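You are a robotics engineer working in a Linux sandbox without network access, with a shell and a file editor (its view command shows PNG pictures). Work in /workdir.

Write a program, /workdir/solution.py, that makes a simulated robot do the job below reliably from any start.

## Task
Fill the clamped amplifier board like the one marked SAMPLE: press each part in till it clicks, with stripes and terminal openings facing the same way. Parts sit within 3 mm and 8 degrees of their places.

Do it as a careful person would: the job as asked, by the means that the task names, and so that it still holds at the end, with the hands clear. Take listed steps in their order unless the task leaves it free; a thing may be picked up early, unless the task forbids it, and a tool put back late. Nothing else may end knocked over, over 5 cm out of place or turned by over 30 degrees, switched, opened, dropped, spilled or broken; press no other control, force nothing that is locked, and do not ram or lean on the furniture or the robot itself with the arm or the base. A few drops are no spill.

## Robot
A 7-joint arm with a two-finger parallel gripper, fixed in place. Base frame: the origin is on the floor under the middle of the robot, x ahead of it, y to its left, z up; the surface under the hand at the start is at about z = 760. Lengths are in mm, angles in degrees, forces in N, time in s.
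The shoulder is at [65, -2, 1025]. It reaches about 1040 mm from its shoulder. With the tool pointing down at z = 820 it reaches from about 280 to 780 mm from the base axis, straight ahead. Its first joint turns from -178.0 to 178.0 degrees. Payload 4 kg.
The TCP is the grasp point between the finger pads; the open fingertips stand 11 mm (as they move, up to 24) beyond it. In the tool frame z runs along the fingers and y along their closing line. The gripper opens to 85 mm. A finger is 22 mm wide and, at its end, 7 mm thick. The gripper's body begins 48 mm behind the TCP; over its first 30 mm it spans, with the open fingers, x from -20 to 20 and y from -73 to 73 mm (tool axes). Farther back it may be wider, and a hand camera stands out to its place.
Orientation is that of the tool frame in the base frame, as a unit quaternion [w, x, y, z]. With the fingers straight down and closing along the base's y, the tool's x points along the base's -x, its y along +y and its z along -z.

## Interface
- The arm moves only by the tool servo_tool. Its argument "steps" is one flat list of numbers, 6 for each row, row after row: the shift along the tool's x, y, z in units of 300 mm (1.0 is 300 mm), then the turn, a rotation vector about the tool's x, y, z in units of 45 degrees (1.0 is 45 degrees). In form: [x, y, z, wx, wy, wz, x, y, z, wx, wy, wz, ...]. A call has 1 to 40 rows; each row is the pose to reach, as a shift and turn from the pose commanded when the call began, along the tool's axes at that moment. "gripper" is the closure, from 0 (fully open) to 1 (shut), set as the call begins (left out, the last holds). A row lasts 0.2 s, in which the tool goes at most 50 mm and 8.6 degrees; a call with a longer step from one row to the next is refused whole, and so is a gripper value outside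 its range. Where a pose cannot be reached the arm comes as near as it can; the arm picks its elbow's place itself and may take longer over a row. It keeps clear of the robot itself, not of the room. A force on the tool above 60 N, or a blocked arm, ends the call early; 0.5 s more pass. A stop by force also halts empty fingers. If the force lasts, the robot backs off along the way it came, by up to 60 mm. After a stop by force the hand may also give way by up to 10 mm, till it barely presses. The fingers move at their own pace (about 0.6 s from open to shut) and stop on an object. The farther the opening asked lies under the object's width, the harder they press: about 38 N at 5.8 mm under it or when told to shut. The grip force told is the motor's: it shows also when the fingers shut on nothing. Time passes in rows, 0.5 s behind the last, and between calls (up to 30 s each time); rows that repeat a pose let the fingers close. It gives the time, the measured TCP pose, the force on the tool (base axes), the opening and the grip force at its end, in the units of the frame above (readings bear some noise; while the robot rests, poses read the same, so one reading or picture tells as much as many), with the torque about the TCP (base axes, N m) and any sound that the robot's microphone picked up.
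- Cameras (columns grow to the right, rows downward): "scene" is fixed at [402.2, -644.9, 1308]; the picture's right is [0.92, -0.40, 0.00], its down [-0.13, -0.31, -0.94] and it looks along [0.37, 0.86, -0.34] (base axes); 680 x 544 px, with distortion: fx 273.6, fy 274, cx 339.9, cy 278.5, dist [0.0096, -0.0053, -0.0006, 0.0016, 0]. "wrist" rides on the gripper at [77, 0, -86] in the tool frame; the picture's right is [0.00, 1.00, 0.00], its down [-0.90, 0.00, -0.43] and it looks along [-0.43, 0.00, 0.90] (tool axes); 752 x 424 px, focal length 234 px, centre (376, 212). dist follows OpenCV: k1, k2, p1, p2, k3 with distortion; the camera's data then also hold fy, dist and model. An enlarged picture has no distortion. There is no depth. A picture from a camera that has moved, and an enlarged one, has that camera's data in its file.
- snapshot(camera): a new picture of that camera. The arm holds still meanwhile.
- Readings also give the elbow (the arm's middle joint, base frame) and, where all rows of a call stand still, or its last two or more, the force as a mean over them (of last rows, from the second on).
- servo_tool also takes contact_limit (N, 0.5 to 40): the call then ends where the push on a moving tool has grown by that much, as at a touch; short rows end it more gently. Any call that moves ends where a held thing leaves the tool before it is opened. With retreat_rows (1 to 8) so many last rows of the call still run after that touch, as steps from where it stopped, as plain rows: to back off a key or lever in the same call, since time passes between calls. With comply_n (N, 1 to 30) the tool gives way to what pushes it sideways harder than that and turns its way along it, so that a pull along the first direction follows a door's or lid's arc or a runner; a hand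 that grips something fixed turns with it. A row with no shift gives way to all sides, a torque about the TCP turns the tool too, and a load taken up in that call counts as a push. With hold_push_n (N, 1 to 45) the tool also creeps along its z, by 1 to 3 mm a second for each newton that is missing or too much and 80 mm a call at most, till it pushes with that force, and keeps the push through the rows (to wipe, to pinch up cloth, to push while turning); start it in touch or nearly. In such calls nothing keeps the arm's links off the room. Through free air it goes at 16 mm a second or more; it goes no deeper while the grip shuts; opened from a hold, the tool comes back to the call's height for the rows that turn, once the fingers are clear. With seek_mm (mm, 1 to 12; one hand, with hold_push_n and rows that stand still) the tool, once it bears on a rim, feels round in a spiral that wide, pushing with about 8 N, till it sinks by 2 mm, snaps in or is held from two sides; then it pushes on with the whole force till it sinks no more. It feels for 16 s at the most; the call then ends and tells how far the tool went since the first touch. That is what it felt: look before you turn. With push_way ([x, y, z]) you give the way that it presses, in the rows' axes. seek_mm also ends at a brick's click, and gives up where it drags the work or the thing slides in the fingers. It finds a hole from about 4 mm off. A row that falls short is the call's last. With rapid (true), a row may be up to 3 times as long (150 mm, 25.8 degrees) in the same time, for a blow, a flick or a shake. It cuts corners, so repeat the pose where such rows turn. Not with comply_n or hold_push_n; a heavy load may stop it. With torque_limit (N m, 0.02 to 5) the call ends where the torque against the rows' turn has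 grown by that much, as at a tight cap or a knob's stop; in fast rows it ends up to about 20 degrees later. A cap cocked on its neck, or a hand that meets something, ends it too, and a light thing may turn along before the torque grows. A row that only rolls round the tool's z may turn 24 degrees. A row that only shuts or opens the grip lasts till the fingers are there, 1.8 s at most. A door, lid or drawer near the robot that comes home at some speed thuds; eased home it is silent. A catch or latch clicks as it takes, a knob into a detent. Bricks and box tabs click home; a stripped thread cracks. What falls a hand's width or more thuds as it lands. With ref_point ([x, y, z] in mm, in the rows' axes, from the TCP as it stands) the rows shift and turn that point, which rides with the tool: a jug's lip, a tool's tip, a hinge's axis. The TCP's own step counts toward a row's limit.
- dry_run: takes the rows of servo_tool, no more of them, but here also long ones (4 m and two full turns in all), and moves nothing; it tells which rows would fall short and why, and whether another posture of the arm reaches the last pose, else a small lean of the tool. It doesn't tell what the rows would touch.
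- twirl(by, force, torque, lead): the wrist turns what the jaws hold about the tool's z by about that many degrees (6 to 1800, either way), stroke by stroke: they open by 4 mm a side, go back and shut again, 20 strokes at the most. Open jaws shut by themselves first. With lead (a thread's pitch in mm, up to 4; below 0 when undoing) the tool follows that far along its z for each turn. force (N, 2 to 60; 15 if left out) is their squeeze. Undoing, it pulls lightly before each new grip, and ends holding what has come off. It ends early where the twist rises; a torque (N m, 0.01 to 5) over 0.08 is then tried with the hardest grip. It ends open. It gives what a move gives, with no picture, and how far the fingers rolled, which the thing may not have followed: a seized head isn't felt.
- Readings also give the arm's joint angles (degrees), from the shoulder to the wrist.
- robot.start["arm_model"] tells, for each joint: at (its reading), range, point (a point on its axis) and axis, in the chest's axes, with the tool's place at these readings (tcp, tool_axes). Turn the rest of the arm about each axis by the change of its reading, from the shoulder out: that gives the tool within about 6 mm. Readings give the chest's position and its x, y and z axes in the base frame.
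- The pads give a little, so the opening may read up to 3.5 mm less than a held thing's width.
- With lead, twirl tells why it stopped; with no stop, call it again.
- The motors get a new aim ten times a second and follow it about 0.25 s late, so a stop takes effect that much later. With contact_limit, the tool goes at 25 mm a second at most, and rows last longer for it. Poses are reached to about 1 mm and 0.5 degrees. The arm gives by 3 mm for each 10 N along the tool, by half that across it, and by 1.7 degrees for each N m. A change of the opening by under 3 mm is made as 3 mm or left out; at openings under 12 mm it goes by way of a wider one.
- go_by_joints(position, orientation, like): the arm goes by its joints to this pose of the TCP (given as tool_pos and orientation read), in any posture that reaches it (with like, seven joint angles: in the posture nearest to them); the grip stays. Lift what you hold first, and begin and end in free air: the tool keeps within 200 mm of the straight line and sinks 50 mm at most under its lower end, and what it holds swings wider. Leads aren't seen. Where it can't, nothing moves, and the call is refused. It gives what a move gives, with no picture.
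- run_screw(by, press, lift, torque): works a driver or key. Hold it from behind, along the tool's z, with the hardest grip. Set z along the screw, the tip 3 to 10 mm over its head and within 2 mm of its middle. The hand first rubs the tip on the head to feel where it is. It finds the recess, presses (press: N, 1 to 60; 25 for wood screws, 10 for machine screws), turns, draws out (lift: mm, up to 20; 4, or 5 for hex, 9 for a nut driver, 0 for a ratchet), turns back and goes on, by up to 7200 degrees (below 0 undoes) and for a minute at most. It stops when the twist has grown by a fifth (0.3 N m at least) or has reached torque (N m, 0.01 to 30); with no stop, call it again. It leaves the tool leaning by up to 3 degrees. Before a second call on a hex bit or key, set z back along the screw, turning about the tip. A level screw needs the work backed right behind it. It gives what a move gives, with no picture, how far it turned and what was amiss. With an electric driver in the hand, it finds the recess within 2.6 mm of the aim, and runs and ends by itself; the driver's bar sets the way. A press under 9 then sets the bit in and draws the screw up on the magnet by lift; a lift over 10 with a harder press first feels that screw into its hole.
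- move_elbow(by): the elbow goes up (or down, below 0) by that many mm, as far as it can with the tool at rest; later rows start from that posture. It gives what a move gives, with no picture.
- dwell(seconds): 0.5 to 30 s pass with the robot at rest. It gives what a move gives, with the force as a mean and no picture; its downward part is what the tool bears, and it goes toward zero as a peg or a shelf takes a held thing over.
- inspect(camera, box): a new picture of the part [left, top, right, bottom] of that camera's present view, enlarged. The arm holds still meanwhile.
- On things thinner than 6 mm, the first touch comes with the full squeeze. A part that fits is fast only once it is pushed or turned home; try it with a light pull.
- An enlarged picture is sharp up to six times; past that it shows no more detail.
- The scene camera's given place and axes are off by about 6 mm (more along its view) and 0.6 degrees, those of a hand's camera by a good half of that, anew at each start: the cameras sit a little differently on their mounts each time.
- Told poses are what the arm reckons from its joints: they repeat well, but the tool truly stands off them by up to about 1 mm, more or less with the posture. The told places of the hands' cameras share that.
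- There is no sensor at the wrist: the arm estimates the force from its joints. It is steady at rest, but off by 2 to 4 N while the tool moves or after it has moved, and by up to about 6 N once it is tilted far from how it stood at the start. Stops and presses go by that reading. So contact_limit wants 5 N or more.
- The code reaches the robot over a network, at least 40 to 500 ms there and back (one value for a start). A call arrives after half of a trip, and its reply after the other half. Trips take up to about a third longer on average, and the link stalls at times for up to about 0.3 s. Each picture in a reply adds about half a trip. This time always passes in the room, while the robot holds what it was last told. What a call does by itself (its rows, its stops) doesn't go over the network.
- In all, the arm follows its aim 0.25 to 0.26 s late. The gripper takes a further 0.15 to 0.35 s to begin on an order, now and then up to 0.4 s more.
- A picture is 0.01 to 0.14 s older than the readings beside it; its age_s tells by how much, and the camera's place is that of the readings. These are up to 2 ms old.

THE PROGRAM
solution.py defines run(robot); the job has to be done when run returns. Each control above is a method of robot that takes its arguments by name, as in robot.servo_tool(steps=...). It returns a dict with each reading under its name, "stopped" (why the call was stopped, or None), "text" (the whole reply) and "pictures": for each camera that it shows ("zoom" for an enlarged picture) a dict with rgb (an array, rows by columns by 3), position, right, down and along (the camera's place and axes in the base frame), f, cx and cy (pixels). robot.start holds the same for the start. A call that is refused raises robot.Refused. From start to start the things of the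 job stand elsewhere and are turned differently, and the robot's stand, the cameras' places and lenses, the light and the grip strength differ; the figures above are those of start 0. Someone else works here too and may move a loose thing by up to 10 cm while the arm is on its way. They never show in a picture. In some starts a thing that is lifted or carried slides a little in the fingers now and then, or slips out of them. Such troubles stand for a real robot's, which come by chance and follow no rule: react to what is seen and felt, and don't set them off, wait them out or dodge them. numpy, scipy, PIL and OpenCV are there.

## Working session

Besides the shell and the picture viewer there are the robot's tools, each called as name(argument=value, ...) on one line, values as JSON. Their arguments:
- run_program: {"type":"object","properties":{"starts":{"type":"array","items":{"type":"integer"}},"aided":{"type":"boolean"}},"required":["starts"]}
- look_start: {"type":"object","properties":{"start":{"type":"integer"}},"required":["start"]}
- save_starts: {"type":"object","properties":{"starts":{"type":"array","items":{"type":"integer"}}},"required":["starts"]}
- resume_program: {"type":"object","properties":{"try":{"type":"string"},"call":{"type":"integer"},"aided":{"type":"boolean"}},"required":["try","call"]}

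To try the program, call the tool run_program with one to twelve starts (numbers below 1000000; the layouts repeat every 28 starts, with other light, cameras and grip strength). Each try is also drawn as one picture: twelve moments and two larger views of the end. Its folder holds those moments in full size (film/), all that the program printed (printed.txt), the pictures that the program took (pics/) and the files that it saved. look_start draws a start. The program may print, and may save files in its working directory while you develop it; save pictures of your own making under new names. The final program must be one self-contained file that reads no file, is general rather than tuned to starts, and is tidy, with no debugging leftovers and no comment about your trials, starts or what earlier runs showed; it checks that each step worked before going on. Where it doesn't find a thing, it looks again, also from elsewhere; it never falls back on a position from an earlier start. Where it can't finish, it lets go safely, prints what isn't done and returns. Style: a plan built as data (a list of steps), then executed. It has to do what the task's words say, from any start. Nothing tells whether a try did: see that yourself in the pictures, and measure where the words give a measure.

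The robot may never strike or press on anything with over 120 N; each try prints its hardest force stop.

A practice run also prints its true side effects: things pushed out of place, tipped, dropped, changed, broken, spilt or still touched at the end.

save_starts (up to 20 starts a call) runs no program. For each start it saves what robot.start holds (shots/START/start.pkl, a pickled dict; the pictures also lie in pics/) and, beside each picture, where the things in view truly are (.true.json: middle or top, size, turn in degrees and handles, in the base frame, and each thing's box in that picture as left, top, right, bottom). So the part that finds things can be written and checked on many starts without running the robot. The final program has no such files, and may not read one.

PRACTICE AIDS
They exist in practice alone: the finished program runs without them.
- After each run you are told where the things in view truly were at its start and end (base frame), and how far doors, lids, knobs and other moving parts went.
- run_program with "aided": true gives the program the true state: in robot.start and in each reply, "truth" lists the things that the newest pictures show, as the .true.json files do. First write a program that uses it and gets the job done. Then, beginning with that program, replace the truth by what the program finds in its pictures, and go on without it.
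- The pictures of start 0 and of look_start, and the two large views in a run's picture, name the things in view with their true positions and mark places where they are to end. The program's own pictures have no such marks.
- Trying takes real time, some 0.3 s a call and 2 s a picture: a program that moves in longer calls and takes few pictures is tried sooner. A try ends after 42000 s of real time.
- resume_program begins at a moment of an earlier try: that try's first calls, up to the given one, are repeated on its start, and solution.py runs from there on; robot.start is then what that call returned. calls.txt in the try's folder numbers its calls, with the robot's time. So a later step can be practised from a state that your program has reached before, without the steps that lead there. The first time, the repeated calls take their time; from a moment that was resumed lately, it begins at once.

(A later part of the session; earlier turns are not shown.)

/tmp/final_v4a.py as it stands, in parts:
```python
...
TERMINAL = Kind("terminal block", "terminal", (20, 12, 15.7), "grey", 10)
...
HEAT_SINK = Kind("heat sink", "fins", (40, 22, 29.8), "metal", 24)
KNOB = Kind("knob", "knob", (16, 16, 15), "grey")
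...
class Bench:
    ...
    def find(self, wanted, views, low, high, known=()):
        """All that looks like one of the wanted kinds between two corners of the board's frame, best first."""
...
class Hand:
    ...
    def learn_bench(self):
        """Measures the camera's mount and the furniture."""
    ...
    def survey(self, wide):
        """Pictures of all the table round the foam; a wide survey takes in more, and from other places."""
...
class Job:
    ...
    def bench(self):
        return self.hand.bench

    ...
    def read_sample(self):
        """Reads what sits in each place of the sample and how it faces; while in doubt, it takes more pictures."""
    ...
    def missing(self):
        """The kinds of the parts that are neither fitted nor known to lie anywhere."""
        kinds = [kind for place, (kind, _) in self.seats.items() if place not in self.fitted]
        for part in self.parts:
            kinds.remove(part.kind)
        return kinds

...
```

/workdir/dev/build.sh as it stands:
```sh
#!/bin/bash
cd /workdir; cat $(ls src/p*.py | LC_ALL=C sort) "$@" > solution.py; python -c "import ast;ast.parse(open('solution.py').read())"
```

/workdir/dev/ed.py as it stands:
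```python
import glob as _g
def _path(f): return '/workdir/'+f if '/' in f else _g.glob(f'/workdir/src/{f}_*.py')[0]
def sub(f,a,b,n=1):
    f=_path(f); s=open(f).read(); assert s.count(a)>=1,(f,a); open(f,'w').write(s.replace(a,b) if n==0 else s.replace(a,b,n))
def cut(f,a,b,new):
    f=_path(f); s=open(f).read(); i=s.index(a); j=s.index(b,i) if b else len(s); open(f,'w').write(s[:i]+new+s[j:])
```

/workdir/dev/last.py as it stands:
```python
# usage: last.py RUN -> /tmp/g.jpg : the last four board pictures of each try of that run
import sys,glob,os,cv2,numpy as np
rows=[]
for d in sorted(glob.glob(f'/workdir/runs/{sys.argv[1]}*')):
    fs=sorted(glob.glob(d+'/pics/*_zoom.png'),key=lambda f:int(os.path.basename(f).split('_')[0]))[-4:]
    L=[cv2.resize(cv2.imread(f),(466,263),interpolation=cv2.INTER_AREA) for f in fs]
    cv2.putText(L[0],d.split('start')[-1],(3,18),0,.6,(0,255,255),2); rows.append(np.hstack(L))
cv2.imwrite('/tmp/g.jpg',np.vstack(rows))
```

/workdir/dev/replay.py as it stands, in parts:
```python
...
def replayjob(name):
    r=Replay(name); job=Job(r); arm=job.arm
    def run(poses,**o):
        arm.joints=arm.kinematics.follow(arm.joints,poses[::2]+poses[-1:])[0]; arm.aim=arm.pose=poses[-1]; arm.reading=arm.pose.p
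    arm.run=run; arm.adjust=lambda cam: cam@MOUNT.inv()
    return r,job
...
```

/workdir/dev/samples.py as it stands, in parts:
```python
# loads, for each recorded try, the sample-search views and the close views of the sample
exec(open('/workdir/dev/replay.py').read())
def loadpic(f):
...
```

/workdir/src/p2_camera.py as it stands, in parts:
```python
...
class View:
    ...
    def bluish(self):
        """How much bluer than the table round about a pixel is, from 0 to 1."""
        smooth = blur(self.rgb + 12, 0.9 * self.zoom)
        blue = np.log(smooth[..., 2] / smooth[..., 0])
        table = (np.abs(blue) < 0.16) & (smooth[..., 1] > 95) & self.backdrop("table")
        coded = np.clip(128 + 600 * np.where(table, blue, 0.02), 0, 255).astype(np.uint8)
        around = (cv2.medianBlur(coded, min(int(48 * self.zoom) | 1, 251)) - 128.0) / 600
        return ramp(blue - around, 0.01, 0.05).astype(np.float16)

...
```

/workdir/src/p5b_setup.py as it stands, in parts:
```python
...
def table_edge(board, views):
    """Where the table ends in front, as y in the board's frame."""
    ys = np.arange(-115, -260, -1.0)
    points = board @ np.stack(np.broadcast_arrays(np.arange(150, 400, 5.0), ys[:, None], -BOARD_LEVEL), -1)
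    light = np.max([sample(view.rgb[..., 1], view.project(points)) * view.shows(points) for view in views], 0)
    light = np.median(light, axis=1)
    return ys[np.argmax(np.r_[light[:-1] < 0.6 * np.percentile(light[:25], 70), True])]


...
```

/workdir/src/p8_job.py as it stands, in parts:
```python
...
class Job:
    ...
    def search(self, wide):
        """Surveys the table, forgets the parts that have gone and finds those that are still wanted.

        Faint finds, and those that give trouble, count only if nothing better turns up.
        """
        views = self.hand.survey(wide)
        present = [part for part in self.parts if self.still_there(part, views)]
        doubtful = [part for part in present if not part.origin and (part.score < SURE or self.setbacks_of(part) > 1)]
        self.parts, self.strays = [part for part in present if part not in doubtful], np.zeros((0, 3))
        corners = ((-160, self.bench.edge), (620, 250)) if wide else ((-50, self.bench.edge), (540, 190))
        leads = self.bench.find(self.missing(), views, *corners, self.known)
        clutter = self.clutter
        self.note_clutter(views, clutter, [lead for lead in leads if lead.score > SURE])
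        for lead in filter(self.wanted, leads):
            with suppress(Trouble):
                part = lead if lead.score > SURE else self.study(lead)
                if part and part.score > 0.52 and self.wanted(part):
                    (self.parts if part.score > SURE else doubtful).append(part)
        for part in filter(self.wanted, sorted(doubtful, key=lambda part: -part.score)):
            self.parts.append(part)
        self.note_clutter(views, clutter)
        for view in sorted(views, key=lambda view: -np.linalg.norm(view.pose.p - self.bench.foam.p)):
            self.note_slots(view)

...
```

```bash
cd /workdir; cat > /tmp/t13.py <<'E'
exec(open('/workdir/dev/replay.py').read())
for d in sorted(glob.glob('/workdir/runs/041*'))[int(sys.argv[1])::2]:
    r,job=replayjob(os.path.basename(d)); h=job.hand
    h.learn_bench(); job.read_sample(); V=h.survey(False); b=h.bench
    kinds=[k for k in job.missing() if k in (TERMINAL,KNOB,HEAT_SINK)]
    L=b.find(kinds,V,(-50,b.edge-6*int(sys.argv[2])),(540,190))
    print(os.path.basename(d)[9:],b.edge,' '.join(f'{p.kind.name[0]}{p.score*100:.0f}' for p in L),flush=True)
E
export OMP_NUM_THREADS=1; python /tmp/t13.py 0 0 > /tmp/a0 & python /tmp/t13.py 1 0 > /tmp/a1; wait
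python - <<'E'
exec(open('dev/ed.py').read())
sub('p5b','''    light = np.median(light, axis=1)
''','''    light = np.ma.median(np.ma.masked_equal(light, 0), axis=1).filled(0)
''')
sub('p2','''        coded = np.clip(128 + 600 * np.where(table, blue, 0.02), 0, 255).astype(np.uint8)
''','''        usual = np.median(blue[table]) if table.mean() > 0.1 else 0.0
        coded = np.clip(128 + 600 * np.where(table, blue, usual + 0.02), 0, 255).astype(np.uint8)
''')
sub('p8','''        corners = ((-160, self.bench.edge), (620, 250)) if wide else ((-50, self.bench.edge), (540, 190))
''','''        corners = ((-160, self.bench.edge - 6), (620, 250)) if wide else ((-50, self.bench.edge), (540, 190))
''')
E
python /tmp/t13.py 0 0 > /tmp/b0 & python /tmp/t13.py 1 0 > /tmp/b1; wait; (sed 's/^/old /' /tmp/a0 /tmp/a1; sed 's/^/new /' /tmp/b0 /tmp/b1) | sort -k2,2 -s
```

```text
old 209 -164.0 k80 k74 t57 t54 h44 t40
new 209 -164.0 k80 k74 t57 t54 h44 t40
old 210 -154.0 k78 k78 h43 t36 t36 h32 t31
new 210 -162.0 k78 k78 t65 t58 h43 t40 t34 h32 t31
old 212 -163.0 t76 k75 k72 t65 t52 h49 h34
new 212 -163.0 k75 t73 k72 t62 t51 h49 h34
old 213 -163.0 k84 h77 t74 k72 t71
new 213 -163.0 k83 h77 t74 k72 t71
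old 215 -162.0 h87 k77 k76 t64 t61 h49 t35 t32
new 215 -162.0 h87 k77 k76 t64 t60 h49 t33 t31 t30
old 216 -135.0 k75 k75 h74 t62 t62
new 216 -163.0 k76 k75 h74 t63 t62
old 218 -163.0 k73 t66 t63 k62 h48 h33 h31 h30
new 218 -163.0 k73 t66 t63 k61 h48 k42 k39 k38 h33 h31 h30 k30
old 220 -162.0 k75 k69 h64 t64 t62
new 220 -162.0 k74 k69 h64 t64 t62
old 222 -163.0 k85 k69 h60 t60 t58 t38
new 222 -163.0 k85 k69 h60 t60 t58 t41 t38 t34 t31
old 224 -163.0 t76 k68 t65 k63 h60 h39 h37 h36 h31
new 224 -163.0 t73 k68 t64 k64 h60 h39 h37 h36 t34 h31
```

```bash
cd /workdir; dev/build.sh; cp solution.py /tmp/final_v4.py; awk 'length>120' solution.py; grep -n "truth\|open(" solution.py
```

```text
(no output)
```

run_program(starts=[20001,21014,22009,23029])

```text
start 20001: the program ran to its end; ended at 2820 s after 1187 calls; force stops 0; side effects: none; picture: runs/043_start20001/film.png
truly, at the start (base frame, mm): red plug fuse middle [398.0, 275.0, 763.0], turned -24.0 degrees; blue plug fuse middle [537.0, 441.0, 763.0], turned -90.0 degrees; yellow film capacitor middle [718.0, 215.0, 765.0], turned 39.0 degrees; yellow film capacitor middle [580.0, 400.0, 765.0], turned 114.0 degrees; grey terminal block middle [706.0, 256.0, 766.0], turned -143.0 degrees; grey terminal block middle [592.0, 111.0, 766.0], turned -148.0 degrees; orange relay middle [479.0, 209.0, 768.0], turned 114.0 degrees; orange relay middle [478.0, 508.0, 768.0], turned -92.0 degrees; copper choke middle [680.0, 295.0, 769.0], turned 55.0 degrees; copper choke middle [411.0, 375.0, 769.0], turned -10.0 degrees; slim green capacitor middle [651.0, 121.0, 766.0], turned -154.0 degrees; slim green capacitor middle [362.0, 305.0, 766.0], turned 5.0 degrees; slim purple capacitor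 middle [447.0, 423.0, 766.0], turned 5.0 degrees; slim purple capacitor middle [506.0, 230.0, 782.0], turned -135.0 degrees; heat sink middle [636.0, 215.0, 771.0], turned -137.0 degrees; large black capacitor middle [514.0, 490.0, 772.0], turned 48.0 degrees
truly, at the end (base frame, mm): red plug fuse middle [284.0, 571.0, 786.0], turned -45.0 degrees; blue plug fuse middle [304.0, 552.0, 786.0], turned -45.0 degrees; yellow film capacitor middle [410.0, 445.0, 788.0], turned -45.0 degrees; grey terminal block middle [332.0, 463.0, 788.0], turned -45.0 degrees; grey terminal block middle [255.0, 540.0, 788.0], turned -44.0 degrees; orange relay middle [306.0, 489.0, 788.0], turned -45.0 degrees; orange relay middle [281.0, 514.0, 788.0], turned -45.0 degrees; copper choke middle [414.0, 501.0, 789.0], turned 137.0 degrees; copper choke middle [437.0, 478.0, 789.0], turned 134.0 degrees; slim green capacitor middle [323.0, 532.0, 790.0], turned -45.0 degrees; slim purple capacitor middle [340.0, 515.0, 790.0], turned -45.0 degrees; slim purple capacitor middle [357.0, 499.0, 790.0], turned -45.0 degrees; heat sink middle [381.0, 534.0, 795.0], turned -45.0 degrees; large black capacitor middle [318.0, 597.0, 798.0], turned -45.0 degrees; large black capacitor middle [346.0, 569.0, 798.0], turned -45.0 degrees; ribbed silver knob middle [378.0, 416.0, 802.0], turned 149.0 degrees
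fit BASS: the knob is not between the fingers
fit C6: the purple capacitor does not sit still in the fingers
all parts have clicked in

start 21014: the program ran to its end; ended at 3359 s after 1264 calls; force stops 0; side effects: none; picture: runs/043_start21014/film.png
truly, at the start (base frame, mm): red plug fuse middle [436.0, 415.0, 763.0], turned -35.0 degrees; blue plug fuse middle [346.0, 426.0, 769.0], turned -65.0 degrees; yellow film capacitor middle [656.0, 390.0, 765.0], turned -29.0 degrees; yellow film capacitor middle [604.0, 145.0, 765.0], turned -51.0 degrees; grey terminal block middle [508.0, 199.0, 766.0], turned 5.0 degrees; grey terminal block middle [546.0, 155.0, 766.0], turned -28.0 degrees; orange relay middle [427.0, 308.0, 768.0], turned 68.0 degrees; orange relay middle [554.0, 204.0, 768.0], turned 111.0 degrees; copper choke middle [717.0, 225.0, 769.0], turned 17.0 degrees; copper choke middle [591.0, 478.0, 769.0], turned 55.0 degrees; slim green capacitor middle [482.0, 239.0, 766.0], turned -39.0 degrees; slim green capacitor middle [407.0, 356.0, 766.0], turned -84.0 degrees; slim purple capacitor middle [492.0, 332.0, 782.0], turned 130.0 degrees; slim purple capacitor middle [731.0, 298.0, 766.0], turned -46.0 degrees; heat sink middle [692.0, 357.0, 772.0], turned 131.0 degrees; large black capacitor middle [489.0, 468.0, 772.0], turned -137.0 degrees
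truly, at the end (base frame, mm): red plug fuse middle [319.0, 607.0, 786.0], turned -45.0 degrees; blue plug fuse middle [339.0, 587.0, 786.0], turned -44.0 degrees; yellow film capacitor middle [445.0, 481.0, 788.0], turned 135.0 degrees; yellow film capacitor middle [427.0, 499.0, 788.0], turned 135.0 degrees; grey terminal block middle [290.0, 575.0, 788.0], turned -45.0 degrees; grey terminal block middle [367.0, 499.0, 788.0], turned -44.0 degrees; orange relay middle [316.0, 550.0, 788.0], turned -45.0 degrees; orange relay middle [341.0, 524.0, 788.0], turned 135.0 degrees; copper choke middle [450.0, 536.0, 789.0], turned -47.0 degrees; copper choke middle [472.0, 514.0, 789.0], turned 134.0 degrees; slim green capacitor middle [358.0, 568.0, 790.0], turned -45.0 degrees; slim green capacitor middle [409.0, 517.0, 790.0], turned -45.0 degrees; slim purple capacitor middle [392.0, 534.0, 790.0], turned -45.0 degrees; slim purple capacitor middle [375.0, 551.0, 790.0], turned -45.0 degrees; heat sink middle [416.0, 569.0, 795.0], turned -45.0 degrees; large black capacitor middle [382.0, 604.0, 798.0], turned -45.0 degrees
fit K2: the arm was stopped on its way: stopped in row 20: the held thing left the tool; the commanded pose is now the measured one
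fit F1: the red fuse is not between the fingers
fit F1: the pins of the red fuse do not find the slot
fit C6: the purple capacitor is stuck in the foam
all parts have clicked in

start 22009: the program ran to its end; ended at 2867 s after 1204 calls; force stops 0; side effects: none; picture: runs/043_start22009/film.png
truly, at the start (base frame, mm): red plug fuse middle [809.0, 164.0, 763.0], turned 31.0 degrees; blue plug fuse middle [481.0, 322.0, 768.0], turned 66.0 degrees; yellow film capacitor middle [735.0, 105.0, 765.0], turned -86.0 degrees; yellow film capacitor middle [772.0, 126.0, 765.0], turned -147.0 degrees; grey terminal block middle [573.0, 138.0, 766.0], turned -4.0 degrees; grey terminal block middle [716.0, 46.0, 766.0], turned -71.0 degrees; orange relay middle [594.0, 164.0, 768.0], turned 54.0 degrees; orange relay middle [656.0, 73.0, 768.0], turned 139.0 degrees; copper choke middle [782.0, 287.0, 769.0], turned 42.0 degrees; copper choke middle [623.0, 115.0, 769.0], turned 38.0 degrees; slim green capacitor middle [587.0, 345.0, 766.0], turned 55.0 degrees; slim green capacitor middle [516.0, 204.0, 766.0], turned 163.0 degrees; slim purple capacitor middle [558.0, 312.0, 766.0], turned -21.0 degrees; slim purple capacitor middle [570.0, 184.0, 766.0], turned 117.0 degrees; heat sink middle [835.0, 103.0, 771.0], turned -16.0 degrees; large black capacitor middle [625.0, 393.0, 775.0], turned -21.0 degrees
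truly, at the end (base frame, mm): red plug fuse middle [425.0, 501.0, 786.0], turned -45.0 degrees; blue plug fuse middle [445.0, 481.0, 786.0], turned -45.0 degrees; yellow film capacitor middle [551.0, 375.0, 788.0], turned -44.0 degrees; yellow film capacitor middle [533.0, 393.0, 788.0], turned 135.0 degrees; grey terminal block middle [473.0, 393.0, 788.0], turned -44.0 degrees; grey terminal block middle [397.0, 469.0, 788.0], turned -45.0 degrees; orange relay middle [447.0, 418.0, 788.0], turned -45.0 degrees; orange relay middle [422.0, 444.0, 788.0], turned -45.0 degrees; copper choke middle [578.0, 408.0, 789.0], turned -45.0 degrees; copper choke middle [556.0, 430.0, 789.0], turned 135.0 degrees; slim green capacitor middle [515.0, 411.0, 790.0], turned -45.0 degrees; slim green capacitor middle [464.0, 462.0, 790.0], turned -45.0 degrees; slim purple capacitor middle [498.0, 428.0, 790.0], turned -45.0 degrees; slim purple capacitor middle [481.0, 445.0, 790.0], turned -45.0 degrees; heat sink middle [522.0, 463.0, 795.0], turned -45.0 degrees; large black capacitor middle [488.0, 498.0, 798.0], turned -44.0 degrees
fit K1: the arm was stopped on its way: stopped in row 30: the held thing left the tool; the commanded pose is now the measured one
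fit J1: the arm was stopped on its way: stopped in row 20: the held thing left the tool; the commanded pose is now the measured one
fit L2: the arm was stopped on its way: stopped in row 9: the held thing left the tool; the commanded pose is now the measured one
fit F1: the arm was stopped on its way: it fell short
fit F2: the arm was stopped on its way: stopped in row 8: the held thing left the tool; the commanded pose is now the measured one
all parts have clicked in

start 23029: the program ran to its end; ended at 3565 s after 1586 calls; force stops 0; side effects: none; picture: runs/043_start23029/film.png
truly, at the start (base frame, mm): red plug fuse middle [520.0, 356.0, 763.0], turned -131.0 degrees; blue plug fuse middle [458.0, 229.0, 763.0], turned -96.0 degrees; yellow film capacitor middle [537.0, 361.0, 765.0], turned 131.0 degrees; yellow film capacitor middle [482.0, 315.0, 765.0], turned -70.0 degrees; grey terminal block middle [572.0, 82.0, 766.0], turned -77.0 degrees; grey terminal block middle [479.0, 190.0, 766.0], turned 172.0 degrees; orange relay middle [433.0, 291.0, 773.0], turned 140.0 degrees; orange relay middle [634.0, 79.0, 768.0], turned -67.0 degrees; copper choke middle [403.0, 266.0, 769.0], turned -80.0 degrees; copper choke middle [653.0, 33.0, 769.0], turned -36.0 degrees; slim green capacitor middle [499.0, 150.0, 766.0], turned 151.0 degrees; slim green capacitor middle [700.0, 93.0, 766.0], turned 137.0 degrees; slim purple capacitor middle [563.0, 381.0, 766.0], turned 142.0 degrees; slim purple capacitor middle [750.0, 108.0, 766.0], turned 25.0 degrees; heat sink middle [591.0, 241.0, 786.0], turned 44.0 degrees; large black capacitor middle [604.0, 380.0, 776.0], turned 45.0 degrees
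truly, at the end (base frame, mm): red plug fuse middle [355.0, 501.0, 786.0], turned -45.0 degrees; blue plug fuse middle [375.0, 481.0, 786.0], turned -44.0 degrees; yellow film capacitor middle [481.0, 375.0, 788.0], turned -45.0 degrees; yellow film capacitor middle [462.0, 393.0, 788.0], turned -45.0 degrees; grey terminal block middle [326.0, 469.0, 788.0], turned -45.0 degrees; grey terminal block middle [402.0, 393.0, 788.0], turned -45.0 degrees; orange relay middle [377.0, 418.0, 788.0], turned 135.0 degrees; orange relay middle [351.0, 443.0, 788.0], turned -45.0 degrees; copper choke middle [508.0, 407.0, 789.0], turned 138.0 degrees; copper choke middle [485.0, 430.0, 789.0], turned -46.0 degrees; slim green capacitor middle [394.0, 462.0, 790.0], turned -44.0 degrees; slim green capacitor middle [445.0, 411.0, 790.0], turned -45.0 degrees; slim purple capacitor middle [428.0, 428.0, 790.0], turned -44.0 degrees; slim purple capacitor middle [411.0, 445.0, 790.0], turned -45.0 degrees; heat sink middle [452.0, 463.0, 795.0], turned 135.0 degrees; large black capacitor middle [417.0, 498.0, 798.0], turned -45.0 degrees
fit J1: the arm was stopped on its way: stopped in row 9: the held thing left the tool; the commanded pose is now the measured one
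fit K1: the relay does not sit still in the fingers
fit C7: the arm was stopped on its way: stopped in row 10: the held thing left the tool; the commanded pose is now the measured one
fit C6: there is no room to take the purple capacitor
fit C6: there is no room to take the purple capacitor
fit C8: there is no room to take the film capacitor
fit C8: there is no room to take the film capacitor
fit F1: there is no room to take the red fuse
fit F1: there is no room to take the red fuse
fit HS1: the heat sink sits badly in the fingers
fit C2: the arm was stopped on its way: stopped in row 7: the held thing left the tool; the commanded pose is now the measured one
fit F1: the arm was stopped on its way: stopped in row 9: the held thing left the tool; the commanded pose is now the measured one
all parts have clicked in
```

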